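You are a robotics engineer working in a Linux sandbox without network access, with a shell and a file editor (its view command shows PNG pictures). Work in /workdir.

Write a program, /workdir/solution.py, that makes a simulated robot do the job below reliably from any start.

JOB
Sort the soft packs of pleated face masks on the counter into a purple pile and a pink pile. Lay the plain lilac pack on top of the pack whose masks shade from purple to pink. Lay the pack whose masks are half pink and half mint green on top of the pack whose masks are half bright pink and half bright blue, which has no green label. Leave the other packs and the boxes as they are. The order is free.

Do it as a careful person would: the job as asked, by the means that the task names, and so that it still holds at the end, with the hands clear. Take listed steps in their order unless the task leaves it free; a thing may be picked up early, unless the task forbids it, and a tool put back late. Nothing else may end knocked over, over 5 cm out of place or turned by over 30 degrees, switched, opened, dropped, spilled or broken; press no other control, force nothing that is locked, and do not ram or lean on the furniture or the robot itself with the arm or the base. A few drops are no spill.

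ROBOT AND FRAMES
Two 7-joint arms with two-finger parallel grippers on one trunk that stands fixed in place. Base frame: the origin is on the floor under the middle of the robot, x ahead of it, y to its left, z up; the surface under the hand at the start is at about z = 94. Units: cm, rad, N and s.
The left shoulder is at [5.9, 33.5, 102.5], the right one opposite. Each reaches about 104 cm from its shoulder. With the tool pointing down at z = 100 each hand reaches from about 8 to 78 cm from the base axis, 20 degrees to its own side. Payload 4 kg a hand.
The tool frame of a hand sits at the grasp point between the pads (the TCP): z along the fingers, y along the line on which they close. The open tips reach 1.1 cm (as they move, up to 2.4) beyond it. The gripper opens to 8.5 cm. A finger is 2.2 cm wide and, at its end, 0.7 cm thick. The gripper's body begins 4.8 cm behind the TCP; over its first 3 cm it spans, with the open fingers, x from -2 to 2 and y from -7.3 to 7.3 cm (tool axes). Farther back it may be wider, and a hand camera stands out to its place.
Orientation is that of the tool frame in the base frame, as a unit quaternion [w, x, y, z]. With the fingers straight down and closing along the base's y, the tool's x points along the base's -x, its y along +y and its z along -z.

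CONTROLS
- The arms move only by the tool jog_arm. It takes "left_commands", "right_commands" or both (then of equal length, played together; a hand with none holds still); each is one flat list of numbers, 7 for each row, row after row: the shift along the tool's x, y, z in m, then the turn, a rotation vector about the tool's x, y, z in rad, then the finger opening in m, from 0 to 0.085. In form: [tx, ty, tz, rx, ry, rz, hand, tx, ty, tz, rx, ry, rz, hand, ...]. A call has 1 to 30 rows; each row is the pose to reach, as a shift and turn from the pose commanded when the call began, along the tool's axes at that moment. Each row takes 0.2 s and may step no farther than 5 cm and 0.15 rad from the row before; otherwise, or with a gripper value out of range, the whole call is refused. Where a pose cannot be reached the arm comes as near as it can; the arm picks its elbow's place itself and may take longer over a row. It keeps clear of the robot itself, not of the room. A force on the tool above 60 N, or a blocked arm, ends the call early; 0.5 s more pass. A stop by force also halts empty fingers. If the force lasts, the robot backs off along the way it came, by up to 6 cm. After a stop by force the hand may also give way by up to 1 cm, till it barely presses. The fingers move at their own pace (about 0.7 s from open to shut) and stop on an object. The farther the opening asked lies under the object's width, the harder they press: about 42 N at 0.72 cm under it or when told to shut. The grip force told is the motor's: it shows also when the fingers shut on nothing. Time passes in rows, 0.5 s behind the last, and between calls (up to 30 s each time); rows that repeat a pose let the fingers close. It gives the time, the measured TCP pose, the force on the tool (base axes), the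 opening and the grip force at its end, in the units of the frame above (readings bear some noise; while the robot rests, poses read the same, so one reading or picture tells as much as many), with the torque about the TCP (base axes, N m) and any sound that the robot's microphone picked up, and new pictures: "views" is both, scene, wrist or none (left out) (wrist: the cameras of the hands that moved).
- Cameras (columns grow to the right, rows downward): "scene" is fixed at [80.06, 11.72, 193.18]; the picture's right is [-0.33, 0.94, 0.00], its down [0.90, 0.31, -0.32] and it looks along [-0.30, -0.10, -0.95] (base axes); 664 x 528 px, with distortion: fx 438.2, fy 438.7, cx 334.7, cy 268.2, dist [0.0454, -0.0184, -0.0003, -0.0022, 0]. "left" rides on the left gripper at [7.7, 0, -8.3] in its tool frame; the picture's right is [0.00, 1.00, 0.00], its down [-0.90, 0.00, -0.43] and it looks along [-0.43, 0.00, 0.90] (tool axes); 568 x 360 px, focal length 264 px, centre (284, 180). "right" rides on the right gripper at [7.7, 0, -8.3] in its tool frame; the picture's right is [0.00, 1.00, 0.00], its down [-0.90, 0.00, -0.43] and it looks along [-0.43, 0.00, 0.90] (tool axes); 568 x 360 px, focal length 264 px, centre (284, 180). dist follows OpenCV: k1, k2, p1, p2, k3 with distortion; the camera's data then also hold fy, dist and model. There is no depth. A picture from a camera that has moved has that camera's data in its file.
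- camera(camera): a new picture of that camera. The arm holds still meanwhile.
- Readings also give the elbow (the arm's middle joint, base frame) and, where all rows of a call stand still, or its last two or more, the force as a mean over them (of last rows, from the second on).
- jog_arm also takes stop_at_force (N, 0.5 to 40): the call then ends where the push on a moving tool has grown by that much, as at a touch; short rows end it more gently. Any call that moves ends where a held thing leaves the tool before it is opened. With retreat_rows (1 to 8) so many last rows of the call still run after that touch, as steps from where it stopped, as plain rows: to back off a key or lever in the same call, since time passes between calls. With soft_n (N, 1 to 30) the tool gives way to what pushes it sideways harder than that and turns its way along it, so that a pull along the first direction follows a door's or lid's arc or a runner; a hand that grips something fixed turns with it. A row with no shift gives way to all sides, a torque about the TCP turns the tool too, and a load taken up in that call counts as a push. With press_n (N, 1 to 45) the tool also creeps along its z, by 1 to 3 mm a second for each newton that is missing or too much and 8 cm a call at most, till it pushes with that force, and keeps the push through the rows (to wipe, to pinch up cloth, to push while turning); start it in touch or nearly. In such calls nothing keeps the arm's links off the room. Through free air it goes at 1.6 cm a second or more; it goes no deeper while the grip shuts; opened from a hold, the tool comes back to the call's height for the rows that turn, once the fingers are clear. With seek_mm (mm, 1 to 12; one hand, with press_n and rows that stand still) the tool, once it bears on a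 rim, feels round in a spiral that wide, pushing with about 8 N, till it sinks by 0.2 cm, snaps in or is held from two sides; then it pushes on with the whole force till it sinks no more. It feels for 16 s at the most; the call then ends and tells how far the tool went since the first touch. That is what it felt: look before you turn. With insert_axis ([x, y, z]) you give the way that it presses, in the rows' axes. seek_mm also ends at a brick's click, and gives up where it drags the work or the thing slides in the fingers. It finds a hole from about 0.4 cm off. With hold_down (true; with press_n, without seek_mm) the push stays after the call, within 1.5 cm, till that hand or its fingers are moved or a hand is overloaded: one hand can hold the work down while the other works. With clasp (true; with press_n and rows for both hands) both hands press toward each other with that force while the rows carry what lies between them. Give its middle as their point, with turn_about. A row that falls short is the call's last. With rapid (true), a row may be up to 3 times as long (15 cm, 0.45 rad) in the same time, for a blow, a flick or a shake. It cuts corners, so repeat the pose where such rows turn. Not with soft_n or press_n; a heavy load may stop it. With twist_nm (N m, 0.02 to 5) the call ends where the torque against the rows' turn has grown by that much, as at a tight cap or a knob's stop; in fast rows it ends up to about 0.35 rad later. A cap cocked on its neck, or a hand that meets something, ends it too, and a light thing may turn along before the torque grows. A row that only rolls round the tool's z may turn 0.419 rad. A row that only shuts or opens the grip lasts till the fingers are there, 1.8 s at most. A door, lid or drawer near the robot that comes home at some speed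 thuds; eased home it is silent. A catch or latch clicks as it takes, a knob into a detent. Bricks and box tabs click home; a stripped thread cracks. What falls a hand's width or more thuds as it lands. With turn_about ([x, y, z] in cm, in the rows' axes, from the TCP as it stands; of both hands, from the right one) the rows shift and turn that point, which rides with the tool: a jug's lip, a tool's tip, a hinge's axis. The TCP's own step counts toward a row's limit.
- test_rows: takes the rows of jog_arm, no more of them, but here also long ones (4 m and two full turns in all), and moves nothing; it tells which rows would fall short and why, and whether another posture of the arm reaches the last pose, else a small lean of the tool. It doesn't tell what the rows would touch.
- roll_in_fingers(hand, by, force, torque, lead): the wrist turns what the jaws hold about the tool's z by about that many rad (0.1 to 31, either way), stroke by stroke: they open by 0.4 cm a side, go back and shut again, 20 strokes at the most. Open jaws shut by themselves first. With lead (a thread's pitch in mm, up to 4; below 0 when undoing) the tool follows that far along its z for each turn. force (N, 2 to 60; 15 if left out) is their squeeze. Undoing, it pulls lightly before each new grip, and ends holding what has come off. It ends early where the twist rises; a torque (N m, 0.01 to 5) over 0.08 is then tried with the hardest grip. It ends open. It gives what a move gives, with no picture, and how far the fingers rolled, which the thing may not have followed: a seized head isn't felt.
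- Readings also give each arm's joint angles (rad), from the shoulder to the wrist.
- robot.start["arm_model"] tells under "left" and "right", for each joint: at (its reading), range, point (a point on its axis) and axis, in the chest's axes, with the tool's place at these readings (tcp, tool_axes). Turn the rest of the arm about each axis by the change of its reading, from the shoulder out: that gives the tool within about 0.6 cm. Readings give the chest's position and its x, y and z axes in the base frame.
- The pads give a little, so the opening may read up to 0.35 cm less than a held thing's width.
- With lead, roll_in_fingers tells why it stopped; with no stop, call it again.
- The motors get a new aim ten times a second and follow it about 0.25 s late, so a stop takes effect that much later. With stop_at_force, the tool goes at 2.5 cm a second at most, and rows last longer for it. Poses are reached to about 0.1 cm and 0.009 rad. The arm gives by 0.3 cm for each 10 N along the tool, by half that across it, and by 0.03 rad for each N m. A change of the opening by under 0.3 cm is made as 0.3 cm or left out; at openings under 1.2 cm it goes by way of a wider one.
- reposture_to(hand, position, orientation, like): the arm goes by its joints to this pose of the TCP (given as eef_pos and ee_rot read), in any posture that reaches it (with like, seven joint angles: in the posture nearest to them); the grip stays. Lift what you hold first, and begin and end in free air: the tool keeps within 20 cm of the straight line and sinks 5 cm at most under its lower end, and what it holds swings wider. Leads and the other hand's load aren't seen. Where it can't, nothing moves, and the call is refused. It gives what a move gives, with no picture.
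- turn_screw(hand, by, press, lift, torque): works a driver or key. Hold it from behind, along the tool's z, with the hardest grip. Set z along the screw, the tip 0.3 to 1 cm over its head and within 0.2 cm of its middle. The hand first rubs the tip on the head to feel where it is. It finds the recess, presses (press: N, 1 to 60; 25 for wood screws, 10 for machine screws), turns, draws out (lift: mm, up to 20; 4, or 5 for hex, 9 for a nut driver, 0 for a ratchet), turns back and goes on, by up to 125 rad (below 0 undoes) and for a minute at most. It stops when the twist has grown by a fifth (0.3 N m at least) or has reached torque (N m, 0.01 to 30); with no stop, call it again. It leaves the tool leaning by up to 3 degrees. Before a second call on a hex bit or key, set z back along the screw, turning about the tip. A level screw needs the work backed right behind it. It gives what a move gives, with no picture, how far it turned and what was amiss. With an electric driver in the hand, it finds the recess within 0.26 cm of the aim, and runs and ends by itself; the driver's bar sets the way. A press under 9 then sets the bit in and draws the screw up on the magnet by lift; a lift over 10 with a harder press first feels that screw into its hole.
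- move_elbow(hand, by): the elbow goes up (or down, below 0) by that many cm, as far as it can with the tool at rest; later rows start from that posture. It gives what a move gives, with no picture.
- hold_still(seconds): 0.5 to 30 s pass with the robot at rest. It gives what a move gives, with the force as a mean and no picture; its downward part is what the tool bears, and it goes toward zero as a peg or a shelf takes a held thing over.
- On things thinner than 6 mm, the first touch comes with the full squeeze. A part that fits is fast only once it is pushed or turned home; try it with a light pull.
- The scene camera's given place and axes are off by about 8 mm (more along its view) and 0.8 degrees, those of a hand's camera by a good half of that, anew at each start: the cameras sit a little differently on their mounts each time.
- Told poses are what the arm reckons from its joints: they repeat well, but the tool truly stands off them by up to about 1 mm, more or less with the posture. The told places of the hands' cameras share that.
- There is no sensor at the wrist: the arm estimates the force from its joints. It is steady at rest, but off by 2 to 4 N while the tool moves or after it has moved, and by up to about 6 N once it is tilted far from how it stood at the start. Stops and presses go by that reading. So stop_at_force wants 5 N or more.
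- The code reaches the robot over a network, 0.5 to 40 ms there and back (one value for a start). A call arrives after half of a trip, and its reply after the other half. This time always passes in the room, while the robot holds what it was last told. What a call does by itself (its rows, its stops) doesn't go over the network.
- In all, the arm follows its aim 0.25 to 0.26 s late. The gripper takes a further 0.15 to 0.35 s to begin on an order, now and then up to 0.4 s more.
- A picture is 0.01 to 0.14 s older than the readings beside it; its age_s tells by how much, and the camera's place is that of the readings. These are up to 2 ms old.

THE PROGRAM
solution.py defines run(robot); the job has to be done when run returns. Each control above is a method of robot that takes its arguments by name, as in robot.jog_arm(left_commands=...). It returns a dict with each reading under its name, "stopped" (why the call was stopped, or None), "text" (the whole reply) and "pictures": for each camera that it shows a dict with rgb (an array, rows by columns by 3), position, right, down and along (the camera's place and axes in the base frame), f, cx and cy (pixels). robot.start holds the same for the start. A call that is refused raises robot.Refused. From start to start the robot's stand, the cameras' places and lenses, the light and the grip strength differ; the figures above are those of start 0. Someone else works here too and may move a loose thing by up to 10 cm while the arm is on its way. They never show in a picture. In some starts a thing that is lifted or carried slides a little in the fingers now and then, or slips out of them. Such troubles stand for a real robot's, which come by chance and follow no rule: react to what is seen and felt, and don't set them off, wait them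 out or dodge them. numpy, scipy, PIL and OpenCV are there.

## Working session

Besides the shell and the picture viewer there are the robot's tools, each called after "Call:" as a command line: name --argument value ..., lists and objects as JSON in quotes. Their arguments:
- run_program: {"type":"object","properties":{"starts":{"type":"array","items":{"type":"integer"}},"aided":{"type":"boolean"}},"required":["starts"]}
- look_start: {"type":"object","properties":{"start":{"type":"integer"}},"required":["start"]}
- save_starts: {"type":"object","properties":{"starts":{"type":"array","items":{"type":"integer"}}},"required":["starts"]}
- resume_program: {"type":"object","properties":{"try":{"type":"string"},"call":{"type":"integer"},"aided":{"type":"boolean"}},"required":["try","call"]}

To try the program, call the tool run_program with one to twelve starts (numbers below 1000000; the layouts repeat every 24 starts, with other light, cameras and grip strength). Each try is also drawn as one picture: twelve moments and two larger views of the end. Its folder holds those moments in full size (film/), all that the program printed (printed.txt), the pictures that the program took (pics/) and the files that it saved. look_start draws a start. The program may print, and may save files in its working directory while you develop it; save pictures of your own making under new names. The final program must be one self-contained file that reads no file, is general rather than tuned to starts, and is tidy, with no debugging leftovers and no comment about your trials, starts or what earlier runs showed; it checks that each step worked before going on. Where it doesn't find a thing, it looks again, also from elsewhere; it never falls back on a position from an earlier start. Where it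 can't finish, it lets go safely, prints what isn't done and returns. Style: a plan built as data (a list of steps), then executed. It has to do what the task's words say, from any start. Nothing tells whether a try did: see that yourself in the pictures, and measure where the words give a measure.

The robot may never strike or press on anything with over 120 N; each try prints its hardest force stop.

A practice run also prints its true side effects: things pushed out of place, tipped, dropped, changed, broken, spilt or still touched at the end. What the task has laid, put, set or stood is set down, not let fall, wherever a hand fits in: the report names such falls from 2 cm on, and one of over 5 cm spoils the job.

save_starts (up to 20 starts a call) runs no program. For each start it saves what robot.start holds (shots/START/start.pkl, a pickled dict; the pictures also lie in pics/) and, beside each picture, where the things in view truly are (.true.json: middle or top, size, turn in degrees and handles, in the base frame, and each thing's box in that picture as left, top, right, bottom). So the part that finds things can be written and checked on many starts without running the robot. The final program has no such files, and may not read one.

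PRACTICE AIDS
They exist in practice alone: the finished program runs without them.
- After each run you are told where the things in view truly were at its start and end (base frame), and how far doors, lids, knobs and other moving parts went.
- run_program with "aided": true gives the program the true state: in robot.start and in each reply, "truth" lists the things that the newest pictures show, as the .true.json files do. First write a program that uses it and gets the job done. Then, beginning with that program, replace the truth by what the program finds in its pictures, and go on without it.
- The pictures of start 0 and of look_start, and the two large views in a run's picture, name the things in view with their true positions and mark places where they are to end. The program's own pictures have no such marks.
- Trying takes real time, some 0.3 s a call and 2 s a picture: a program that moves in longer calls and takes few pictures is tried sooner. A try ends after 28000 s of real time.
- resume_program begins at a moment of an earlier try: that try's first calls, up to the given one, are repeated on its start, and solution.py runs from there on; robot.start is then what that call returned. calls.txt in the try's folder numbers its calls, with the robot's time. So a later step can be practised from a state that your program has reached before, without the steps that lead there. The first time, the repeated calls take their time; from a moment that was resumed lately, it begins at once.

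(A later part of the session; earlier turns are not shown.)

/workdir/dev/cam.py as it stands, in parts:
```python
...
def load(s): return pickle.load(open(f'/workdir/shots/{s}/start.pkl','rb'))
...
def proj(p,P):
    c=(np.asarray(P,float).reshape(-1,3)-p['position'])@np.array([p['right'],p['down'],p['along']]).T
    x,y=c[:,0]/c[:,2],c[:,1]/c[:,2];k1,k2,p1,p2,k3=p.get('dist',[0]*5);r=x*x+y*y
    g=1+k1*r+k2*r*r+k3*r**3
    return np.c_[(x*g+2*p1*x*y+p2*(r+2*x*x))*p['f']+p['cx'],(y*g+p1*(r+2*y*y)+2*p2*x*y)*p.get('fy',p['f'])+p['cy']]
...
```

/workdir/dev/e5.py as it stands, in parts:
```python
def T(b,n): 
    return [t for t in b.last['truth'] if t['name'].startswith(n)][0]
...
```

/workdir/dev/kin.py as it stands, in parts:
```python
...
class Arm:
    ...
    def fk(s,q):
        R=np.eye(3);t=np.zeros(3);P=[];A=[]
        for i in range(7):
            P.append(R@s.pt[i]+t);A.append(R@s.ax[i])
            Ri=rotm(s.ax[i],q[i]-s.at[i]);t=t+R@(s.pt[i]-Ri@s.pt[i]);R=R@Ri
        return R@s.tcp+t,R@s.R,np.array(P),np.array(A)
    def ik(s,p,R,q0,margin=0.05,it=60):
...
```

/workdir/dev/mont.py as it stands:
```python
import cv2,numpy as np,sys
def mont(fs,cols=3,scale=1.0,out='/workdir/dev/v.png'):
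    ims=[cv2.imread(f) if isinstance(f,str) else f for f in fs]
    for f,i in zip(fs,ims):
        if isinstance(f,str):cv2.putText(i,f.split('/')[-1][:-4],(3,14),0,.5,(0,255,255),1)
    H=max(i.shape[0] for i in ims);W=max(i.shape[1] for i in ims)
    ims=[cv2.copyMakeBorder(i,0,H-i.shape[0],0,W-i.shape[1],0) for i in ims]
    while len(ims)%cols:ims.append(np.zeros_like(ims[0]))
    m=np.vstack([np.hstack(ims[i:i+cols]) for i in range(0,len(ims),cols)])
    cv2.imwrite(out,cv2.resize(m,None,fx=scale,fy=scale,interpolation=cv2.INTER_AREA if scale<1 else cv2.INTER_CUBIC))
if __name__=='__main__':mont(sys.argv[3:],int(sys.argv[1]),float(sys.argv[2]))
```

Call:
run_program --starts '[0,1,2]' --aided true

```text
start 0: the program ran to its end; ended at 73 s after 34 calls; force stops 0; side effects: none; picture: runs/008_start0/film.png
truly, at the start (base frame, cm): lilac mask pack middle [40.0, 22.0, 101.3], turned -90.0 degrees; purple and pink mask pack middle [71.6, -4.8, 96.2], turned 23.0 degrees; pink and green mask pack middle [40.1, -6.0, 100.5], turned -90.0 degrees; pink and blue mask pack middle [78.2, 21.3, 96.0], turned 101.0 degrees; soap box middle [38.5, 22.0, 99.1], turned -90.0 degrees; soap box middle [45.5, 22.0, 99.1], turned -90.0 degrees; soap box middle [38.5, 22.0, 95.7], turned -90.0 degrees; soap box middle [45.5, 22.0, 95.7], turned -90.0 degrees; pink sweets box middle [38.5, -6.0, 96.7], turned 0.0 degrees; berry chew bar middle [38.0, -6.0, 95.2], turned -1.0 degrees; berry chew bar middle [40.5, -6.0, 95.2], turned 0.0 degrees; berry chew bar middle [43.0, -6.0, 95.2], turned 1.0 degrees; kitchen scale tare button middle [45.9, 42.5, 95.9], slid to -0.0 (shut 0.0, open 0.2); kitchen scale middle [54.5, 48.0, 94.9], turned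 -90.0 degrees; green-label mask pack middle [74.4, 32.8, 95.2], turned 95.0 degrees; green-label mask pack middle [72.0, 3.0, 95.5], turned 6.0 degrees
truly, at the end (base frame, cm): lilac mask pack middle [70.2, -7.6, 96.8]; purple and pink mask pack middle [71.5, -4.9, 96.1], turned 23.0 degrees; pink and green mask pack middle [79.4, 20.3, 97.2]; pink and blue mask pack middle [78.0, 21.6, 96.0], turned 101.0 degrees; kitchen scale tare button middle [45.9, 42.5, 95.9], slid to -0.0 (shut 0.0, open 0.2); kitchen scale middle [54.5, 48.0, 94.9], turned -90.0 degrees; soap box middle [45.5, 22.0, 99.1], turned -90.0 degrees; soap box middle [38.5, 22.0, 99.1], turned -90.0 degrees; soap box middle [45.5, 22.0, 95.7], turned -90.0 degrees; soap box middle [38.5, 22.0, 95.7], turned -90.0 degrees; green-label mask pack middle [74.3, 33.0, 95.2], turned 96.0 degrees; berry chew bar middle [43.0, -6.0, 95.2], turned 1.0 degrees; pink sweets box middle [38.5, -6.0, 96.7], turned 0.0 degrees; berry chew bar middle [40.5, -6.0, 95.2], turned 0.0 degrees; berry chew bar middle [38.0, -6.0, 95.2], turned -1.0 degrees; kids mask pack middle [78.7, -37.8, 94.6], turned 76.0 degrees
truly, parts that move: kitchen scale tare button slides from 0 (shut) to 2 (open) mm: -0 at the start, -0 to -0 on the way, -0 at the end
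  1.6  2.5 -1.4  2.7] 
repo    39.5 [ 24.67  -6.54 113.81] op 8.51 g 0.0 rel [ 15.42  -0.75 -13.31] lilacz 96.8 q [-0.5 -1.  -0.8  2.  -0.6  1.1  1.4] 
pre     40.8 [ 24.71  -6.6  101.79] op 6.04 g 0.1 rel [15.39 -0.66 -1.29] lilacz 96.8 q [-0.5 -1.2 -1.   2.3 -0.8  0.9  1.4] 
in      42.3 [ 29.56  -6.21 101.89] op 6.04 g 0.1 rel [10.51 -0.83 -1.39] lilacz 96.8 q [-0.6 -1.1 -1.1  2.3 -0.9  0.7  1.6] 
closed  43.5 [ 29.59  -6.14 101.75] op 0.21 g 36.9 rel [10.68 -0.75 -1.95] lilacz 96.8 q [-0.6 -1.1 -1.1  2.3 -0.8  0.8  1.5] 
lift    44.6 [ 29.64  -6.16 104.81] op 0.11 g 35.9 rel [10.53 -0.82 -3.91] lilacz 96.8 q [-0.6 -1.  -1.   2.2 -0.8  0.8  1.5] 
lift    45.8 [ 30.7   -6.19 108.81] op 0.11 g 36.1 rel [ 9.57 -0.78 -6.21] lilacz 96.8 q [-0.6 -1.  -0.9  2.1 -0.7  0.9  1.5] 
lift    47.1 [ 33.53  -6.16 112.85] op 0.11 g 35.7 rel [ 7.93 -0.83 -7.95] lilacz 96.8 q [-0.7 -1.  -0.9  2.1 -0.7  0.8  1.6] 
lift    48.4 [ 37.68  -6.02 116.78] op 0.11 g 35.5 rel [ 6.46 -0.96 -8.68] lilacz 96.8 q [-0.7 -0.9 -0.9  2.  -0.7  0.7  1.6] 
lift    49.9 [ 41.6   -6.17 120.8 ] op 0.11 g 35.9 rel [ 7.73 -1.1  -7.7 ] lilacz 96.8 q [-0.8 -0.9 -0.9  2.  -0.7  0.6  1.7] 
lift    51.2 [ 46.58  -6.17 123.76] op 0.11 g 35.6 rel [ 8.05 -1.18 -6.86] lilacz 96.8 q [-0.8 -0.8 -1.1  2.  -0.8  0.3  1.7] 
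over    57.5 [ 77.69  21.34 119.02] op 0.11 g 35.7 rel [ 7.88 -0.82 -7.12] lilacz 96.8 q [-2.1 -0.9 -2.3  0.8  0.1  0.4  0.9] 
touch   58.8 [ 77.6   21.48 115.01] op 0.11 g 35.6 rel [ 7.84 -1.67 -7.01] lilacz 96.8 q [-2.1 -1.  -2.3  0.9  0.1  0.3  0.8] 
half    61.5 [ 71.16  20.09 107.24] op 0.11 g 36.1 rel [10.25 -2.16 -4.54] lilacz 96.8 q [-2.  -0.9 -2.4  1.1  0.1  0.2  0.8] 
down    64.2 [68.17 19.41 98.48] op 0.11 g 35.5 rel [10.92 -2.3  -1.08] lilacz 96.8 q [-2.  -0.9 -2.5  1.2  0.   0.3  0.9] 
open    65.5 [68.52 19.56 98.91] op 2.49 g 0.1 rel [10.76 -2.3  -1.51] lilacz 96.8 q [-2.  -0.9 -2.5  1.2  0.   0.3  0.9] 
out     69.4 [ 61.34  17.97 110.48] op 2.49 g 0.0 rel [ 17.98  -2.89 -13.28] lilacz 96.8 q [-1.8 -0.7 -2.4  1.3  0.1  0.5  0.9] 
{'name': 'pink and green mask pack', 'centre': [79.4, 20.3, 97.2], 'corners': [[92.3, 15.0, 98.0], [91.3, 27.5, 97.8], [66.3, 25.5, 96.3], [67.2, 13.2, 97.2]], 'top_z': 98.3} {'name': 'pink and blue mask pack', 'centre': [78.0, 21.6, 96.0], 'size': [12.5, 25.0, 1.1], 'yaw': 101.0, 'tilt': 6, 'foot_top_z': [93.9, 98.0]}
        73.0 [ 47.81 -34.98 122.12] op 2.49 g 0.1 rel [ 31.46  55.35 -24.92] lilacz 96.8 q [-1.8  0.3 -2.2  1.6  0.5  1.2  1.2]

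start 1: the program ran to its end; ended at 70 s after 34 calls; force stops 0; side effects: none; picture: runs/008_start1/film.png
truly, at the start (base frame, cm): lilac mask pack middle [35.0, 17.0, 101.3], turned -90.0 degrees; purple and pink mask pack middle [66.6, -9.8, 96.2], turned 23.0 degrees; pink and green mask pack middle [35.1, -11.0, 100.5], turned -90.0 degrees; pink and blue mask pack middle [73.2, 16.3, 96.0], turned 101.0 degrees; soap box middle [33.5, 17.0, 99.1], turned -90.0 degrees; soap box middle [40.5, 17.0, 99.1], turned -90.0 degrees; pink sweets box middle [33.5, -11.0, 96.7], turned 0.0 degrees; berry chew bar middle [35.5, -11.0, 95.2], turned 0.0 degrees; soap box middle [33.5, 17.0, 95.7], turned -90.0 degrees; berry chew bar middle [33.0, -11.0, 95.2], turned -1.0 degrees; berry chew bar middle [38.0, -11.0, 95.2], turned 1.0 degrees; soap box middle [40.5, 17.0, 95.7], turned -90.0 degrees; kitchen scale tare button middle [40.9, 37.5, 95.9], slid to -0.0 (shut 0.0, open 0.2); kitchen scale middle [49.5, 43.0, 94.9], turned -90.0 degrees; green-label mask pack middle [67.0, -2.1, 95.5], turned 6.0 degrees
truly, at the end (base frame, cm): lilac mask pack middle [67.8, -11.9, 97.3]; purple and pink mask pack middle [66.4, -10.0, 96.1], turned 24.0 degrees; pink and green mask pack middle [73.8, 16.2, 97.1]; pink and blue mask pack middle [73.0, 16.7, 95.9], turned 100.0 degrees; kitchen scale middle [49.5, 43.0, 94.9], turned -90.0 degrees; kitchen scale tare button middle [40.9, 37.5, 95.9], slid to -0.0 (shut 0.0, open 0.2); soap box middle [40.5, 17.0, 99.1], turned -90.0 degrees; soap box middle [33.5, 17.0, 99.1], turned -90.0 degrees; soap box middle [40.5, 17.0, 95.7], turned -90.0 degrees; berry chew bar middle [38.0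, -11.0, 95.2], turned 1.0 degrees; green-label mask pack middle [69.3, 28.1, 95.2], turned 95.0 degrees; berry chew bar middle [35.5, -11.0, 95.2], turned 0.0 degrees; pink sweets box middle [33.5, -11.0, 96.7], turned 0.0 degrees; kids mask pack middle [73.7, -42.8, 94.6], turned 76.0 degrees; berry chew bar middle [33.0, -11.0, 95.2], turned -1.0 degrees; soap box middle [33.5, 17.0, 95.7], turned -90.0 degrees
truly, parts that move: kitchen scale tare button slides from 0 (shut) to 2 (open) mm: -0 at the start, -0 to -0 on the way, -0 at the end
9 113.78] op 8.52 g 0.1 rel [ 15.41  -0.81 -13.28] lilacz 97.3 q [-0.2 -1.  -0.7  2.1 -0.3  1.1  1.2] 
pre     40.3 [ 19.66 -11.67 101.8 ] op 6.01 g 0.1 rel [15.45 -0.54 -1.3 ] lilacz 97.3 q [-0.2 -1.2 -0.9  2.3 -0.5  0.9  1.2] 
in      41.8 [ 24.57 -11.11 101.79] op 6.01 g 0.0 rel [10.5  -0.8  -1.29] lilacz 97.3 q [-0.3 -1.  -1.   2.4 -0.5  0.7  1.3] 
closed  43.3 [ 24.65 -11.07 101.86] op 0.2 g 28.8 rel [10.81 -0.98 -1.96] lilacz 97.3 q [-0.3 -1.  -1.   2.4 -0.5  0.7  1.3] 
lift    44.2 [ 24.63 -11.18 104.79] op 0.12 g 28.4 rel [10.54 -0.8  -3.89] lilacz 97.3 q [-0.3 -1.  -0.9  2.3 -0.5  0.8  1.3] 
lift    45.3 [ 25.65 -11.15 108.84] op 0.12 g 27.5 rel [ 9.62 -0.76 -6.14] lilacz 97.3 q [-0.3 -0.9 -0.8  2.2 -0.4  0.9  1.3] 
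lift    46.6 [ 28.57 -11.1  112.83] op 0.12 g 28.2 rel [ 7.89 -0.8  -8.03] lilacz 97.3 q [-0.3 -0.9 -0.8  2.2 -0.4  0.8  1.3] 
lift    48.0 [ 32.67 -11.2  116.76] op 0.12 g 28.2 rel [ 6.4  -0.65 -8.66] lilacz 97.3 q [-0.4 -0.9 -0.8  2.1 -0.4  0.7  1.4] 
lift    49.3 [ 36.65 -11.18 120.78] op 0.12 g 27.7 rel [ 7.62 -0.69 -7.68] lilacz 97.3 q [-0.5 -0.8 -0.8  2.1 -0.4  0.5  1.4] 
lift    50.6 [ 41.58 -11.16 123.79] op 0.12 g 27.8 rel [ 8.16 -0.99 -6.79] lilacz 97.3 q [-0.5 -0.7 -0.8  2.2 -0.4  0.2  1.4] 
over    54.5 [ 72.52  16.47 119.18] op 0.12 g 28.1 rel [ 7.69 -0.66 -7.18] lilacz 97.3 q [-1.9 -0.8 -2.1  1.2 -0.4  0.2  1.3] ['the right forearm leant on something, up to 8 N']
touch   56.1 [ 72.59  16.43 115.08] op 0.12 g 28.2 rel [ 7.57 -0.87 -6.68] lilacz 97.3 q [-1.9 -0.9 -2.1  1.2 -0.4  0.1  1.3] 
half    59.0 [ 66.05  15.23 107.17] op 0.12 g 27.9 rel [10.18 -0.96 -3.87] lilacz 97.3 q [-1.8 -0.8 -2.2  1.4 -0.4  0.1  1.3] 
down    61.7 [63.13 14.56 98.39] op 0.12 g 28.0 rel [10.71 -1.34 -0.99] lilacz 97.3 q [-1.8 -0.8 -2.3  1.5 -0.5  0.2  1.3] 
open    63.0 [63.47 14.57 98.98] op 2.48 g 0.0 rel [10.66 -1.39 -1.68] lilacz 97.3 q [-1.8 -0.8 -2.3  1.5 -0.5  0.2  1.3] 
out     67.2 [ 56.21  13.18 110.5 ] op 2.48 g 0.1 rel [ 17.84  -1.94 -13.4 ] lilacz 97.3 q [-1.6 -0.7 -2.   1.5 -0.4  0.4  1.3] 
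{'name': 'pink and green mask pack', 'centre': [73.9, 16.2, 97.1], 'corners': [[87.1, 11.8, 97.9], [85.3, 24.2, 97.6], [60.5, 20.6, 96.2], [62.2, 8.3, 97.2]], 'top_z': 98.2} {'name': 'pink and blue mask pack', 'centre': [73.0, 16.7, 96.0], 'size': [12.5, 25.0, 1.1], 'yaw': 100.0, 'tilt': 6, 'foot_top_z': [93.9, 98.0]}
        70.5 [ 48.07 -35.07 121.87] op 2.48 g 0.0 rel [ 26.52  50.87 -24.77] lilacz 97.3 q [-0.8 -0.2 -0.5  1.6 -0.3  1.1  1.9]

start 2: the program ran to its end; ended at 70 s after 34 calls; force stops 0; side effects: none; picture: runs/008_start2/film.png
truly, at the start (base frame, cm): lilac mask pack middle [45.0, 17.0, 101.3], turned -90.0 degrees; purple and pink mask pack middle [76.6, -9.8, 96.2], turned 23.0 degrees; pink and green mask pack middle [45.1, -11.0, 100.5], turned -90.0 degrees; pink and blue mask pack middle [83.2, 16.3, 96.0], turned 101.0 degrees; pink sweets box middle [43.5, -11.0, 96.7], turned 0.0 degrees; soap box middle [43.5, 17.0, 99.1], turned -90.0 degrees; berry chew bar middle [45.5, -11.0, 95.2], turned 0.0 degrees; berry chew bar middle [48.0, -11.0, 95.2], turned 1.0 degrees; soap box middle [43.5, 17.0, 95.7], turned -90.0 degrees; soap box middle [50.5, 17.0, 99.1], turned -90.0 degrees; soap box middle [50.5, 17.0, 95.7], turned -90.0 degrees; kitchen scale tare button middle [50.9, 37.5, 95.9], slid to -0.0 (shut 0.0, open 0.2); kitchen scale middle [59.5, 43.0, 94.9], turned -90.0 degrees
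truly, at the end (base frame, cm): lilac mask pack middle [79.2, -11.9, 97.4]; purple and pink mask pack middle [76.3, -10.1, 96.0], turned 24.0 degrees; pink and green mask pack middle [82.9, 17.7, 97.0]; pink and blue mask pack middle [82.8, 16.7, 95.9], turned 101.0 degrees; kitchen scale tare button middle [50.9, 37.5, 95.9], slid to -0.0 (shut 0.0, open 0.2); kitchen scale middle [59.5, 43.0, 94.9], turned -90.0 degrees; soap box middle [50.5, 17.0, 99.1], turned -90.0 degrees; soap box middle [43.5, 17.0, 99.1], turned -90.0 degrees; pink sweets box middle [43.5, -11.0, 96.7], turned 0.0 degrees; berry chew bar middle [48.0, -11.0, 95.2], turned 1.0 degrees; berry chew bar middle [45.5, -11.0, 95.2], turned 0.0 degrees; berry chew bar middle [43.0, -11.0, 95.2], turned -1.0 degrees; soap box middle [50.5, 17.0, 95.7], turned -90.0 degrees; soap box middle [43.5, 17.0, 95.7], turned -90.0 degrees; green-label mask pack middle [79.3, 27.9, 95.2], turned 95.0 degrees
truly, parts that move: kitchen scale tare button slides from 0 (shut) to 2 (open) mm: -0 at the start, -0 to -0 on the way, -0 at the end
5  1.5  2.6 -1.3  2.5] 
repo    38.8 [ 29.64 -11.59 113.76] op 8.53 g 0.2 rel [ 15.45  -0.79 -13.26] lilacz 97.5 q [-0.4 -0.8 -0.7  2.1 -0.4  0.9  1.4] 
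pre     39.9 [ 29.67 -11.64 101.94] op 6.05 g 0.1 rel [15.43 -0.65 -1.44] lilacz 97.5 q [-0.5 -0.9 -1.   2.4 -0.6  0.5  1.4] 
in      41.4 [ 34.56 -11.06 101.75] op 6.05 g 0.1 rel [10.51 -0.82 -1.25] lilacz 97.5 q [-0.6 -0.7 -1.2  2.4 -0.6  0.4  1.5] 
closed  42.8 [ 34.68 -11.18 101.8 ] op 0.24 g 23.8 rel [10.79 -0.8  -1.9 ] lilacz 97.5 q [-0.6 -0.7 -1.1  2.4 -0.6  0.4  1.5] 
lift    44.0 [ 34.52 -11.17 104.86] op 0.16 g 23.0 rel [10.56 -0.68 -3.86] lilacz 97.5 q [-0.6 -0.7 -1.   2.3 -0.6  0.5  1.5] 
lift    45.1 [ 35.67 -11.18 108.77] op 0.16 g 23.4 rel [ 9.62 -0.6  -6.07] lilacz 97.5 q [-0.6 -0.7 -0.9  2.2 -0.5  0.6  1.5] 
lift    46.4 [ 38.69 -11.21 112.84] op 0.16 g 23.6 rel [ 7.91 -0.35 -8.04] lilacz 97.5 q [-0.6 -0.7 -0.9  2.1 -0.5  0.6  1.5] 
lift    47.7 [ 42.64 -11.1  116.81] op 0.16 g 23.2 rel [ 6.17 -0.15 -8.71] lilacz 97.5 q [-0.7 -0.6 -0.9  2.1 -0.5  0.5  1.5] 
lift    49.0 [ 46.57 -11.16 120.78] op 0.16 g 23.2 rel [ 7.34 -0.17 -7.88] lilacz 97.5 q [-0.7 -0.6 -1.   2.1 -0.5  0.3  1.5] 
lift    50.4 [ 51.61 -11.16 123.87] op 0.16 g 23.2 rel [ 8.17 -0.55 -6.97] lilacz 97.4 q [-0.9 -0.5 -1.1  2.  -0.4  0.1  1.5] 
over    54.3 [ 82.57  16.55 119.17] op 0.16 g 23.4 rel [ 7.73  0.03 -7.17] lilacz 97.4 q [-2.2 -1.  -2.1  0.8 -0.6  0.3  1.4] 
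touch   56.0 [ 82.44  16.48 115.08] op 0.16 g 22.9 rel [ 7.81  0.18 -6.78] lilacz 97.4 q [-2.1 -1.  -2.2  0.9 -0.6  0.2  1.4] 
half    58.7 [ 76.13  15.21 107.1 ] op 0.16 g 23.7 rel [10.31  0.16 -4.1 ] lilacz 97.4 q [-2.  -0.9 -2.3  1.1 -0.6  0.2  1.5] 
down    61.4 [73.06 14.53 98.52] op 0.16 g 23.8 rel [10.98 -0.02 -1.02] lilacz 97.4 q [-2.1 -0.9 -2.4  1.2 -0.6  0.3  1.5] 
open    62.7 [73.46 14.57 98.9 ] op 2.48 g 0.0 rel [10.9   0.16 -1.5 ] lilacz 97.4 q [-2.1 -0.9 -2.3  1.2 -0.6  0.3  1.5] 
out     66.8 [ 66.18  13.22 110.57] op 2.48 g 0.0 rel [ 17.79  -0.43 -13.57] lilacz 97.4 q [-1.8 -0.8 -2.1  1.3 -0.5  0.5  1.5] 
{'name': 'pink and green mask pack', 'centre': [83.4, 17.7, 97.0], 'corners': [[96.8, 14.2, 97.4], [94.2, 26.4, 97.1], [69.8, 21.1, 96.2], [72.3, 9.0, 97.1]], 'top_z': 98.4} {'name': 'pink and blue mask pack', 'centre': [82.9, 16.7, 96.0], 'size': [12.5, 25.0, 1.1], 'yaw': 101.0, 'tilt': 6, 'foot_top_z': [93.9, 98.0]}
        70.4 [ 47.93 -35.02 121.74] op 2.48 g 0.1 rel [ 35.18  52.58 -24.74] lilacz 97.4 q [-1.  -0.2 -0.7  1.6 -0.3  1.1  1.9]
```

```bash
cd /workdir; for d in $(ls -d runs/*|tail -3); do echo $d; cat $d/printed.txt | sed 's/  */ /g' | cut -c1-330; done
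```

```text
runs/008_start0
repo 5.8 [ 24.77 20.66 114.69] op 8.51 g 0.1 rel [ 15.18 -1.81 -13.39] lilacz 101.3 q [ 1.9 -0.3 0.1 2.1 0.7 1.7 2.7] 
pre 7.1 [ 24.78 20.65 102.74] op 6.04 g 0.0 rel [15.16 -1.92 -1.44] lilacz 101.3 q [ 1.9 -0.2 0.1 2.4 0.8 1.4 2.4] 
in 8.6 [ 29.65 21.6 102.61] op 6.04 g 0.2 rel [10.2 -1.8 -1.31] lilacz 101.3 q [ 1.8 -0.2 0.3 2.4 0.9 1.3 2.5] 
closed 9.9 [ 29.65 21.56 102.77] op 0.15 g 36.6 rel [11.29 -1.46 -1.67] lilacz 101.1 q [ 1.8 -0.2 0.3 2.4 0.9 1.3 2.5] 
lift 10.8 [ 29.62 21.72 105.66] op 0.15 g 36.0 rel [10.39 -2. -3.56] lilacz 102.1 q [ 1.8 -0.3 0.3 2.4 0.9 1.4 2.6] 
lift 11.9 [ 30.65 21.65 109.77] op 0.15 g 36.2 rel [ 9.36 -2.39 -5.97] lilacz 103.8 q [ 1.8 -0.3 0.3 2.2 0.9 1.5 2.8] 
lift 13.3 [ 33.65 21.66 113.67] op 0.15 g 35.7 rel [ 8.59 -1.67 -7.97] lilacz 105.7 q [ 1.8 -0.4 0.3 2.2 1. 1.5 2.8] 
lift 14.6 [ 37.56 21.59 117.71] op 0.15 g 36.5 rel [ 6.92 -1.29 -9.61] lilacz 108.1 q [ 1.8 -0.4 0.4 2.1 1.1 1.5 2.9] 
lift 15.9 [ 41.71 21.65 121.63] op 0.15 g 36.3 rel [ 5.14 -1.75 -9.83] lilacz 111.8 q [ 1.7 -0.3 0.4 2.1 1.2 1.5 2.9] 
lift 17.2 [ 46.59 21.67 124.73] op 0.15 g 35.6 rel [ 6.4 -0.71 -9.03] lilacz 115.7 q [ 1.7 -0.3 0.5 2.1 1.5 1.4 2.8] 
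over 21.3 [ 71.29 -4.47 117.68] op 0.15 g 35.9 rel [ 4. 0.29 -9.38] lilacz 108.3 q [ 2.7 -0.8 2. 1.5 2.7 -0.1 2.8] 
touch 22.6 [ 71.37 -4.29 113.8 ] op 0.15 g 36.3 rel [ 5.1 0.11 -8.3 ] lilacz 105.5 q [ 2.7 -0.9 1.9 1.6 2.8 -0. 2.8] 
half 25.3 [ 68.81 1.61 105.81] op 0.15 g 36.5 rel [ 8.46 -1.21 -3.81] lilacz 102.0 q [ 2.6 -0.9 2. 1.7 2.8 -0.1 2.8] 
down 27.6 [67.31 4.36 99.67] op 0.15 g 36.3 rel [10.91 -4.23 -2.47] lilacz 97.2 q [ 2.7 -0.8 2.2 1.7 2.8 -0.2 2.8] 
open 29.0 [ 67.51 4. 100.16] op 2.49 g 0.1 rel [11.05 -4.45 -3.06] lilacz 97.1 q [ 2.7 -0.8 2.2 1.7 2.8 -0.2 2.7] 
out 33.1 [ 64.52 10.79 111.68] op 2.49 g 0.0 rel [ 18.32 -5.91 -14.88] lilacz 96.8 q [ 2.5 -0.5 2.1 1.6 2.8 -0.5 2.7] 
{'name': 'lilac mask pack', 'centre': [70.2, -7.6, 96.8], 'corners': [[78.7, -18.7, 96.4], [73.9, 5.8, 98.2], [62.1, 3.7, 96.3], [66.6, -20.9, 94.3]], 'top_z': 98.7} {'name': 'purple and pink mask pack', 'centre': [71.5, -4.8, 96.2], 'size': [12.5, 25.0, 1.9], 'yaw': 23.0, 'tilt': 9, 'foot_top_z': [94.0, 98.3]}
 35.6 [ 48.15 42.07 121.86] op 2.49 g 0.1 rel [ 38.22 -38.63 -25.06] lilacz 96.8 q [ 1.6 0.1 2.3 1.6 2.5 -1.4 2.7] 
repo 39.5 [ 24.67 -6.54 113.81] op 8.51 g 0.0 rel [ 15.42 -0.75 -13.31] lilacz 96.8 q [-0.5 -1. -0.8 2. -0.6 1.1 1.4] 
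pre 40.8 [ 24.71 -6.6 101.79] op 6.04 g 0.1 rel [15.39 -0.66 -1.29] lilacz 96.8 q [-0.5 -1.2 -1. 2.3 -0.8 0.9 1.4] 
in 42.3 [ 29.56 -6.21 101.89] op 6.04 g 0.1 rel [10.51 -0.83 -1.39] lilacz 96.8 q [-0.6 -1.1 -1.1 2.3 -0.9 0.7 1.6] 
closed 43.5 [ 29.59 -6.14 101.75] op 0.21 g 36.9 rel [10.68 -0.75 -1.95] lilacz 96.8 q [-0.6 -1.1 -1.1 2.3 -0.8 0.8 1.5] 
lift 44.6 [ 29.64 -6.16 104.81] op 0.11 g 35.9 rel [10.53 -0.82 -3.91] lilacz 96.8 q [-0.6 -1. -1. 2.2 -0.8 0.8 1.5] 
lift 45.8 [ 30.7 -6.19 108.81] op 0.11 g 36.1 rel [ 9.57 -0.78 -6.21] lilacz 96.8 q [-0.6 -1. -0.9 2.1 -0.7 0.9 1.5] 
lift 47.1 [ 33.53 -6.16 112.85] op 0.11 g 35.7 rel [ 7.93 -0.83 -7.95] lilacz 96.8 q [-0.7 -1. -0.9 2.1 -0.7 0.8 1.6] 
lift 48.4 [ 37.68 -6.02 116.78] op 0.11 g 35.5 rel [ 6.46 -0.96 -8.68] lilacz 96.8 q [-0.7 -0.9 -0.9 2. -0.7 0.7 1.6] 
lift 49.9 [ 41.6 -6.17 120.8 ] op 0.11 g 35.9 rel [ 7.73 -1.1 -7.7 ] lilacz 96.8 q [-0.8 -0.9 -0.9 2. -0.7 0.6 1.7] 
lift 51.2 [ 46.58 -6.17 123.76] op 0.11 g 35.6 rel [ 8.05 -1.18 -6.86] lilacz 96.8 q [-0.8 -0.8 -1.1 2. -0.8 0.3 1.7] 
over 57.5 [ 77.69 21.34 119.02] op 0.11 g 35.7 rel [ 7.88 -0.82 -7.12] lilacz 96.8 q [-2.1 -0.9 -2.3 0.8 0.1 0.4 0.9] 
touch 58.8 [ 77.6 21.48 115.01] op 0.11 g 35.6 rel [ 7.84 -1.67 -7.01] lilacz 96.8 q [-2.1 -1. -2.3 0.9 0.1 0.3 0.8] 
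half 61.5 [ 71.16 20.09 107.24] op 0.11 g 36.1 rel [10.25 -2.16 -4.54] lilacz 96.8 q [-2. -0.9 -2.4 1.1 0.1 0.2 0.8] 
down 64.2 [68.17 19.41 98.48] op 0.11 g 35.5 rel [10.92 -2.3 -1.08] lilacz 96.8 q [-2. -0.9 -2.5 1.2 0. 0.3 0.9] 
open 65.5 [68.52 19.56 98.91] op 2.49 g 0.1 rel [10.76 -2.3 -1.51] lilacz 96.8 q [-2. -0.9 -2.5 1.2 0. 0.3 0.9] 
out 69.4 [ 61.34 17.97 110.48] op 2.49 g 0.0 rel [ 17.98 -2.89 -13.28] lilacz 96.8 q [-1.8 -0.7 -2.4 1.3 0.1 0.5 0.9] 
{'name': 'pink and green mask pack', 'centre': [79.4, 20.3, 97.2], 'corners': [[92.3, 15.0, 98.0], [91.3, 27.5, 97.8], [66.3, 25.5, 96.3], [67.2, 13.2, 97.2]], 'top_z': 98.3} {'name': 'pink and blue mask pack', 'centre': [78.0, 21.6, 96.0], 'size': [12.5, 25.0, 1.1], 'yaw': 101.0, 'tilt': 6, 'foot_top_z': [93.9, 98.0]}
 73.0 [ 47.81 -34.98 122.12] op 2.49 g 0.1 rel [ 31.46 55.35 -24.92] lilacz 96.8 q [-1.8 0.3 -2.2 1.6 0.5 1.2 1.2] 
runs/008_start1
repo 3.1 [ 19.77 15.62 114.68] op 8.52 g 0.1 rel [ 15.17 -1.92 -13.38] lilacz 101.3 q [ 1.4 -0.2 -0.4 2. 0.6 1.7 2.7] 
pre 4.2 [ 19.72 15.54 102.74] op 6.04 g 0.0 rel [15.26 -1.67 -1.44] lilacz 101.3 q [ 1.4 -0. -0.5 2.3 0.7 1.4 2.3] 
in 5.9 [ 24.67 16.67 102.67] op 6.04 g 0.1 rel [10.18 -1.76 -1.37] lilacz 101.3 q [ 1.3 -0.1 -0.3 2.3 0.8 1.3 2.5] 
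closed 7.4 [ 24.62 16.62 102.67] op 0.16 g 28.4 rel [11.19 -1.59 -1.47] lilacz 101.2 q [ 1.3 -0.1 -0.3 2.3 0.8 1.3 2.5] 
lift 8.5 [ 24.64 16.74 105.7 ] op 0.16 g 28.5 rel [11.17 -1.63 -3.7 ] lilacz 102.0 q [ 1.3 -0.1 -0.3 2.3 0.7 1.3 2.6] 
lift 9.6 [ 25.7 16.58 109.69] op 0.16 g 28.4 rel [10.26 -1.27 -5.99] lilacz 103.7 q [ 1.3 -0.2 -0.2 2.2 0.7 1.4 2.7] 
lift 11.0 [ 28.61 16.67 113.73] op 0.16 g 28.3 rel [ 9.16 -1.13 -7.93] lilacz 105.8 q [ 1.3 -0.2 -0.2 2.1 0.8 1.5 2.8] 
lift 12.3 [ 32.74 16.59 117.7 ] op 0.16 g 28.3 rel [ 7.04 -0.33 -9.5 ] lilacz 108.2 q [ 1.3 -0.2 -0.2 2. 0.9 1.5 2.9] 
lift 13.6 [ 36.57 16.62 121.65] op 0.16 g 27.8 rel [ 5.57 -0.37 -9.85] lilacz 111.8 q [ 1.2 -0.2 -0.1 2. 1.1 1.5 2.9] 
lift 14.9 [ 41.67 16.64 124.74] op 0.16 g 28.5 rel [ 7.1 0.05 -8.74] lilacz 116.0 q [ 1.2 -0.1 -0.1 2.1 1.3 1.4 2.8] 
over 19.9 [ 66.33 -9.4 117.95] op 0.16 g 28.3 rel [ 5.21 0.47 -8.85] lilacz 109.1 q [-0.2 0.7 -1.1 1.6 3.1 0. 2.3] 
touch 21.5 [ 66.37 -9.3 113.69] op 0.16 g 28.3 rel [ 6.21 0.33 -7.79] lilacz 105.9 q [-0.3 0.8 -1.2 1.6 3. 0.1 2.5] 
half 24.2 [ 63.82 -3.37 105.78] op 0.16 g 28.8 rel [ 9.35 -0.44 -3.58] lilacz 102.2 q [-0.4 0.8 -1.1 1.8 2.8 0.1 2.6] 
down 26.5 [62.3 -0.55 99.7 ] op 0.16 g 28.4 rel [11.68 -1.72 -2. ] lilacz 97.7 q [-0.3 0.7 -0.9 1.8 2.8 -0. 2.6] 
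open 27.8 [ 62.51 -1.05 100.15] op 2.48 g 0.0 rel [11.99 -1.76 -2.65] lilacz 97.5 q [-0.3 0.7 -0.9 1.8 2.8 -0.1 2.6] 
out 32.0 [ 59.53 5.79 111.65] op 2.48 g 0.0 rel [ 19.34 -3.29 -14.35] lilacz 97.3 q [-0.6 0.5 -1.1 1.7 2.8 -0.4 2.6] 
{'name': 'lilac mask pack', 'centre': [68.0, -11.9, 97.3], 'corners': [[78.5, -20.7, 96.4], [68.9, 2.0, 98.3], [57.6, -2.5, 96.8], [67.0, -25.3, 94.3]], 'top_z': 98.9} {'name': 'purple and pink mask pack', 'centre': [66.5, -9.8, 96.2], 'size': [12.5, 25.0, 1.9], 'yaw': 23.0, 'tilt': 9, 'foot_top_z': [94.0, 98.3]}
 34.5 [ 47.84 41.94 121.99] op 2.48 g 0.0 rel [ 37.25 -43.79 -24.69] lilacz 97.3 q [-1.5 -0. -0.9 1.5 2.6 -1.3 2.6] 
repo 39.2 [ 19.68 -11.59 113.78] op 8.52 g 0.1 rel [ 15.41 -0.81 -13.28] lilacz 97.3 q [-0.2 -1. -0.7 2.1 -0.3 1.1 1.2] 
pre 40.3 [ 19.66 -11.67 101.8 ] op 6.01 g 0.1 rel [15.45 -0.54 -1.3 ] lilacz 97.3 q [-0.2 -1.2 -0.9 2.3 -0.5 0.9 1.2] 
in 41.8 [ 24.57 -11.11 101.79] op 6.01 g 0.0 rel [10.5 -0.8 -1.29] lilacz 97.3 q [-0.3 -1. -1. 2.4 -0.5 0.7 1.3] 
closed 43.3 [ 24.65 -11.07 101.86] op 0.2 g 28.8 rel [10.81 -0.98 -1.96] lilacz 97.3 q [-0.3 -1. -1. 2.4 -0.5 0.7 1.3] 
lift 44.2 [ 24.63 -11.18 104.79] op 0.12 g 28.4 rel [10.54 -0.8 -3.89] lilacz 97.3 q [-0.3 -1. -0.9 2.3 -0.5 0.8 1.3] 
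lift 45.3 [ 25.65 -11.15 108.84] op 0.12 g 27.5 rel [ 9.62 -0.76 -6.14] lilacz 97.3 q [-0.3 -0.9 -0.8 2.2 -0.4 0.9 1.3] 
lift 46.6 [ 28.57 -11.1 112.83] op 0.12 g 28.2 rel [ 7.89 -0.8 -8.03] lilacz 97.3 q [-0.3 -0.9 -0.8 2.2 -0.4 0.8 1.3] 
lift 48.0 [ 32.67 -11.2 116.76] op 0.12 g 28.2 rel [ 6.4 -0.65 -8.66] lilacz 97.3 q [-0.4 -0.9 -0.8 2.1 -0.4 0.7 1.4] 
lift 49.3 [ 36.65 -11.18 120.78] op 0.12 g 27.7 rel [ 7.62 -0.69 -7.68] lilacz 97.3 q [-0.5 -0.8 -0.8 2.1 -0.4 0.5 1.4] 
lift 50.6 [ 41.58 -11.16 123.79] op 0.12 g 27.8 rel [ 8.16 -0.99 -6.79] lilacz 97.3 q [-0.5 -0.7 -0.8 2.2 -0.4 0.2 1.4] 
over 54.5 [ 72.52 16.47 119.18] op 0.12 g 28.1 rel [ 7.69 -0.66 -7.18] lilacz 97.3 q [-1.9 -0.8 -2.1 1.2 -0.4 0.2 1.3] ['the right forearm leant on something, up to 8 N']
touch 56.1 [ 72.59 16.43 115.08] op 0.12 g 28.2 rel [ 7.57 -0.87 -6.68] lilacz 97.3 q [-1.9 -0.9 -2.1 1.2 -0.4 0.1 1.3] 
half 59.0 [ 66.05 15.23 107.17] op 0.12 g 27.9 rel [10.18 -0.96 -3.87] lilacz 97.3 q [-1.8 -0.8 -2.2 1.4 -0.4 0.1 1.3] 
down 61.7 [63.13 14.56 98.39] op 0.12 g 28.0 rel [10.71 -1.34 -0.99] lilacz 97.3 q [-1.8 -0.8 -2.3 1.5 -0.5 0.2 1.3] 
open 63.0 [63.47 14.57 98.98] op 2.48 g 0.0 rel [10.66 -1.39 -1.68] lilacz 97.3 q [-1.8 -0.8 -2.3 1.5 -0.5 0.2 1.3] 
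out 67.2 [ 56.21 13.18 110.5 ] op 2.48 g 0.1 rel [ 17.84 -1.94 -13.4 ] lilacz 97.3 q [-1.6 -0.7 -2. 1.5 -0.4 0.4 1.3] 
{'name': 'pink and green mask pack', 'centre': [73.9, 16.2, 97.1], 'corners': [[87.1, 11.8, 97.9], [85.3, 24.2, 97.6], [60.5, 20.6, 96.2], [62.2, 8.3, 97.2]], 'top_z': 98.2} {'name': 'pink and blue mask pack', 'centre': [73.0, 16.7, 96.0], 'size': [12.5, 25.0, 1.1], 'yaw': 100.0, 'tilt': 6, 'foot_top_z': [93.9, 98.0]}
 70.5 [ 48.07 -35.07 121.87] op 2.48 g 0.0 rel [ 26.52 50.87 -24.77] lilacz 97.3 q [-0.8 -0.2 -0.5 1.6 -0.3 1.1 1.9] 
runs/008_start2
repo 4.1 [ 29.73 15.6 114.68] op 8.53 g 0.1 rel [ 15.22 -1.87 -13.38] lilacz 101.3 q [ 1.8 -0.2 0.3 2. 0.8 1.6 2.8] 
pre 5.2 [ 29.79 15.64 102.67] op 6.05 g 0.0 rel [15.16 -1.81 -1.37] lilacz 101.3 q [ 1.8 -0.1 0.3 2.3 0.9 1.2 2.5] 
in 6.8 [ 34.67 16.72 102.68] op 6.05 g 0.0 rel [10.17 -1.85 -1.38] lilacz 101.3 q [ 1.6 -0.1 0.4 2.3 1. 1. 2.7] 
closed 8.2 [ 34.59 16.49 102.7 ] op 0.16 g 23.7 rel [11.29 -1.28 -1.6 ] lilacz 101.1 q [ 1.6 -0.1 0.4 2.3 1. 1.1 2.7] 
lift 9.3 [ 34.65 16.69 105.73] op 0.16 g 23.0 rel [11.22 -1.3 -3.83] lilacz 101.9 q [ 1.7 -0.1 0.4 2.2 0.9 1.2 2.8] 
lift 10.4 [ 35.7 16.71 109.68] op 0.16 g 22.7 rel [10.28 -1.22 -6.08] lilacz 103.6 q [ 1.7 -0.2 0.4 2.1 0.9 1.3 2.9] 
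lift 11.9 [ 38.67 16.58 113.71] op 0.16 g 23.5 rel [ 9.29 -0.26 -8.11] lilacz 105.6 q [ 1.7 -0.2 0.4 2.1 1. 1.3 2.9] 
lift 13.2 [ 42.6 16.63 117.73] op 0.16 g 23.3 rel [ 7.43 0.36 -9.63] lilacz 108.1 q [ 1.6 -0.2 0.5 2. 1.1 1.3 3. ] 
lift 14.5 [ 46.63 16.62 121.72] op 0.16 g 23.7 rel [ 5.92 -0.88 -9.82] lilacz 111.9 q [ 1.6 -0.1 0.5 2. 1.2 1.2 3. ] 
lift 15.9 [ 51.64 16.67 124.67] op 0.16 g 23.5 rel [ 7.25 -1.29 -8.67] lilacz 116.0 q [ 1.5 -0.1 0.5 2. 1.5 1.1 2.8] 
over 20.3 [ 76.36 -9.38 117.8 ] op 0.19 g 23.4 rel [ 3.6 1.81 -9. ] lilacz 108.8 q [-0.1 0.9 -1. 1.2 3. -0.2 2.5] 
touch 21.9 [ 76.37 -9.33 113.69] op 0.19 g 23.5 rel [ 4.42 2.19 -7.89] lilacz 105.8 q [-0.1 0.9 -1. 1.3 2.9 -0.1 2.7] 
half 24.6 [ 73.94 -3.31 105.91] op 0.16 g 23.1 rel [ 8.28 1.7 -3.71] lilacz 102.2 q [-0.2 0.9 -1. 1.4 2.9 -0.2 2.6] 
down 26.9 [72.19 -0.71 99.64] op 0.16 g 23.5 rel [12.01 -0.12 -1.74] lilacz 97.9 q [-0.2 0.8 -0.7 1.4 2.8 -0.3 2.6] 
open 28.2 [ 72.5 -0.92 100.19] op 2.48 g 0.0 rel [12.76 -0.42 -2.59] lilacz 97.6 q [-0.1 0.8 -0.7 1.4 2.8 -0.3 2.6] 
out 32.1 [ 69.54 5.82 111.58] op 2.48 g 0.1 rel [ 19.99 -1.74 -14.08] lilacz 97.5 q [-0.3 0.6 -0.8 1.4 2.8 -0.6 2.6] 
{'name': 'lilac mask pack', 'centre': [79.5, -11.6, 97.5], 'corners': [[90.8, -19.3, 96.4], [79.0, 2.3, 98.3], [68.3, -3.3, 96.7], [79.9, -25.1, 94.8]], 'top_z': 98.8} {'name': 'purple and pink mask pack', 'centre': [76.5, -9.9, 96.1], 'size': [12.5, 25.0, 1.9], 'yaw': 23.0, 'tilt': 9, 'foot_top_z': [94.0, 98.3]}
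 34.9 [ 47.85 41.92 121.9 ] op 2.48 g 0.1 rel [ 48.01 -39.52 -24.4 ] lilacz 97.5 q [-1. -0. -0.5 1.5 2.6 -1.3 2.5] 
repo 38.8 [ 29.64 -11.59 113.76] op 8.53 g 0.2 rel [ 15.45 -0.79 -13.26] lilacz 97.5 q [-0.4 -0.8 -0.7 2.1 -0.4 0.9 1.4] 
pre 39.9 [ 29.67 -11.64 101.94] op 6.05 g 0.1 rel [15.43 -0.65 -1.44] lilacz 97.5 q [-0.5 -0.9 -1. 2.4 -0.6 0.5 1.4] 
in 41.4 [ 34.56 -11.06 101.75] op 6.05 g 0.1 rel [10.51 -0.82 -1.25] lilacz 97.5 q [-0.6 -0.7 -1.2 2.4 -0.6 0.4 1.5] 
closed 42.8 [ 34.68 -11.18 101.8 ] op 0.24 g 23.8 rel [10.79 -0.8 -1.9 ] lilacz 97.5 q [-0.6 -0.7 -1.1 2.4 -0.6 0.4 1.5] 
lift 44.0 [ 34.52 -11.17 104.86] op 0.16 g 23.0 rel [10.56 -0.68 -3.86] lilacz 97.5 q [-0.6 -0.7 -1. 2.3 -0.6 0.5 1.5] 
lift 45.1 [ 35.67 -11.18 108.77] op 0.16 g 23.4 rel [ 9.62 -0.6 -6.07] lilacz 97.5 q [-0.6 -0.7 -0.9 2.2 -0.5 0.6 1.5] 
lift 46.4 [ 38.69 -11.21 112.84] op 0.16 g 23.6 rel [ 7.91 -0.35 -8.04] lilacz 97.5 q [-0.6 -0.7 -0.9 2.1 -0.5 0.6 1.5] 
lift 47.7 [ 42.64 -11.1 116.81] op 0.16 g 23.2 rel [ 6.17 -0.15 -8.71] lilacz 97.5 q [-0.7 -0.6 -0.9 2.1 -0.5 0.5 1.5] 
lift 49.0 [ 46.57 -11.16 120.78] op 0.16 g 23.2 rel [ 7.34 -0.17 -7.88] lilacz 97.5 q [-0.7 -0.6 -1. 2.1 -0.5 0.3 1.5] 
lift 50.4 [ 51.61 -11.16 123.87] op 0.16 g 23.2 rel [ 8.17 -0.55 -6.97] lilacz 97.4 q [-0.9 -0.5 -1.1 2. -0.4 0.1 1.5] 
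over 54.3 [ 82.57 16.55 119.17] op 0.16 g 23.4 rel [ 7.73 0.03 -7.17] lilacz 97.4 q [-2.2 -1. -2.1 0.8 -0.6 0.3 1.4] 
touch 56.0 [ 82.44 16.48 115.08] op 0.16 g 22.9 rel [ 7.81 0.18 -6.78] lilacz 97.4 q [-2.1 -1. -2.2 0.9 -0.6 0.2 1.4] 
half 58.7 [ 76.13 15.21 107.1 ] op 0.16 g 23.7 rel [10.31 0.16 -4.1 ] lilacz 97.4 q [-2. -0.9 -2.3 1.1 -0.6 0.2 1.5] 
down 61.4 [73.06 14.53 98.52] op 0.16 g 23.8 rel [10.98 -0.02 -1.02] lilacz 97.4 q [-2.1 -0.9 -2.4 1.2 -0.6 0.3 1.5] 
open 62.7 [73.46 14.57 98.9 ] op 2.48 g 0.0 rel [10.9 0.16 -1.5 ] lilacz 97.4 q [-2.1 -0.9 -2.3 1.2 -0.6 0.3 1.5] 
out 66.8 [ 66.18 13.22 110.57] op 2.48 g 0.0 rel [ 17.79 -0.43 -13.57] lilacz 97.4 q [-1.8 -0.8 -2.1 1.3 -0.5 0.5 1.5] 
{'name': 'pink and green mask pack', 'centre': [83.4, 17.7, 97.0], 'corners': [[96.8, 14.2, 97.4], [94.2, 26.4, 97.1], [69.8, 21.1, 96.2], [72.3, 9.0, 97.1]], 'top_z': 98.4} {'name': 'pink and blue mask pack', 'centre': [82.9, 16.7, 96.0], 'size': [12.5, 25.0, 1.1], 'yaw': 101.0, 'tilt': 6, 'foot_top_z': [93.9, 98.0]}
 70.4 [ 47.93 -35.02 121.74] op 2.48 g 0.1 rel [ 35.18 52.58 -24.74] lilacz 97.4 q [-1. -0.2 -0.7 1.6 -0.3 1.1 1.9] 
```

```bash
cd /workdir; cat > dev/simik.py <<'E'
import sys,re;sys.path.insert(0,'dev')
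from kin import *
np.set_printoptions(precision=2,suppress=True,linewidth=170)
def segd2(a,b,c):
    a=a[:2];b=b[:2];d=b-a;t=np.clip((c-a)@d/(d@d+1e-9),0,1);return np.linalg.norm(a+t*d-c)
for run,s in(('008_start1',1),('008_start0',0),('008_start2',2)):
    st=pickle.load(open(f'shots/{s}/start.pkl','rb'))
    L=[l for l in open(f'runs/{run}/printed.txt') if ' q [' in l]
    Q=[np.array(re.search(r'q \[(.*?)\]',l).group(1).split(),float) for l in L]
    for h,i in(('left',9),('right',26)):
        a=Arm(st,h);q=Q[i];p0,R0,_,_=a.fk(q);p1,R1,P1,_=a.fk(Q[i+1]);rv=Rot.from_matrix(R0.T@R1).as_rotvec();m=99
        for f in np.linspace(0,1,30):
            q,e=a.ik(p0+f*(p1-p0),R0@Rot.from_rotvec(rv*f).as_matrix(),q,0);P=a.fk(q)[2]
            m=min(m,segd2(P[1],P[3],np.array([-3.4,0])),segd2(P[3],P[5],np.array([-3.4,0])))
        print(run,h,'pred',q,'true',Q[i+1],'elbow',P[3],P1[3],'mast dist',round(m,1))
E
python3 dev/simik.py
```

```text
008_start1 left pred [-0.2   0.7  -1.1   1.6   3.05 -0.    2.35] true [-0.2  0.7 -1.1  1.6  3.1  0.   2.3] elbow [ 31.96  39.17 135.04] [ 31.96  39.17 135.04] mast dist 18.2
008_start1 right pred [-1.89 -0.81 -2.07  1.2  -0.48  0.21  1.37] true [-1.9 -0.8 -2.1  1.2 -0.4  0.2  1.3] elbow [ 14.32  -3.27 131.12] [ 14.46  -3.6  131.42] mast dist 10.6
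008_start0 left pred [ 2.7  -0.81  1.99  1.5   2.79 -0.1   2.72] true [ 2.7 -0.8  2.   1.5  2.7 -0.1  2.8] elbow [ 33.67  44.63 132.02] [ 33.55  44.45 132.2 ] mast dist 25.8
008_start0 right pred [-2.   -1.08 -1.68  0.79 -0.92  0.52  1.43] true [-2.1 -0.9 -2.3  0.8  0.1  0.4  0.9] elbow [ 20.27   1.54 121.91] [ 21.43  -3.47 128.26] mast dist 5.1
008_start2 left pred [-0.1   0.91 -1.01  1.2   3.05 -0.2   2.46] true [-0.1  0.9 -1.   1.2  3.  -0.2  2.5] elbow [ 38.51  37.25 128.86] [ 38.37  37.1  129.05] mast dist 27.1
008_start2 right pred [-2.21 -0.99 -2.14  0.8  -0.52  0.29  1.35] true [-2.2 -1.  -2.1  0.8 -0.6  0.3  1.4] elbow [ 25.88  -3.59 125.15] [ 25.8   -3.24 124.76] mast dist 13.9
```

```bash
cd /workdir; ls runs/008_start1/film; python3 - <<'E'
import sys;sys.path.insert(0,'dev')
from cam import *
from kin import *
np.set_printoptions(precision=1,suppress=True,linewidth=170)
st=load(1);p=st['pictures']['scene']
print([proj(p,[-3.4,0,z])[0].round() for z in (77,100,120,130)])
a=Arm(st,'right');q=np.array([-0.5,-0.7,-0.8,2.2,-0.4,0.2,1.4]);q1=np.array([-1.9,-0.8,-2.1,1.2,-0.4,0.2,1.3])
p0,R0,_,_=a.fk(q);p1,R1,P1,_=a.fk(q1);rv=Rot.from_matrix(R0.T@R1).as_rotvec()
for f in np.linspace(0,1,11):
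    q,e=a.ik(p0+f*(p1-p0),R0@Rot.from_rotvec(rv*f).as_matrix(),q,0);P=a.fk(q)[2];print(P[3],P[4],P[5])
E
python3 dev/mont.py 3 .8 $(ls runs/008_start1/film/*.png | sed -n '8,10p')
```

```text
00_0s.png
01_6s.png
02_11s.png
03_20s.png
04_27s.png
05_32s.png
06_45s.png
07_51s.png
08_56s.png
09_62s.png
10_67s.png
11_70s.png
[array([239., 156.]), array([218., 111.]), array([191.,  54.]), array([173.,  13.])]
[-18.4 -20.5 134.4] [  2.1 -17.4 132.3] [ 12.6 -16.1 131.3]
[-15.  -18.6 136. ] [  5.3 -15.3 132.6] [ 15.7 -13.9 131. ]
[-11.6 -16.7 137.1] [  8.5 -13.2 132.7] [ 18.8 -11.7 130.7]
[ -8.2 -14.7 137.7] [ 11.8 -11.1 132.7] [ 22.   -9.4 130.4]
[ -4.8 -12.9 137.8] [ 15.   -8.9 132.6] [ 25.1  -7.2 130.1]
[ -1.6 -11.  137.6] [ 18.2  -6.9 132.3] [ 28.3  -5.  129.8]
[  1.6  -9.3 137. ] [ 21.3  -4.8 131.9] [ 31.4  -2.8 129.5]
[  4.8  -7.6 136.1] [ 24.5  -2.8 131.4] [ 34.6  -0.5 129.2]
[  7.9  -6.1 134.8] [ 27.7  -0.8 130.8] [ 37.8   1.7 128.9]
[ 11.1  -4.6 133.2] [ 30.9   1.2 130. ] [ 41.    3.9 128.6]
[ 14.3  -3.3 131.2] [ 34.1   3.1 129.2] [ 44.2   6.2 128.3]
```

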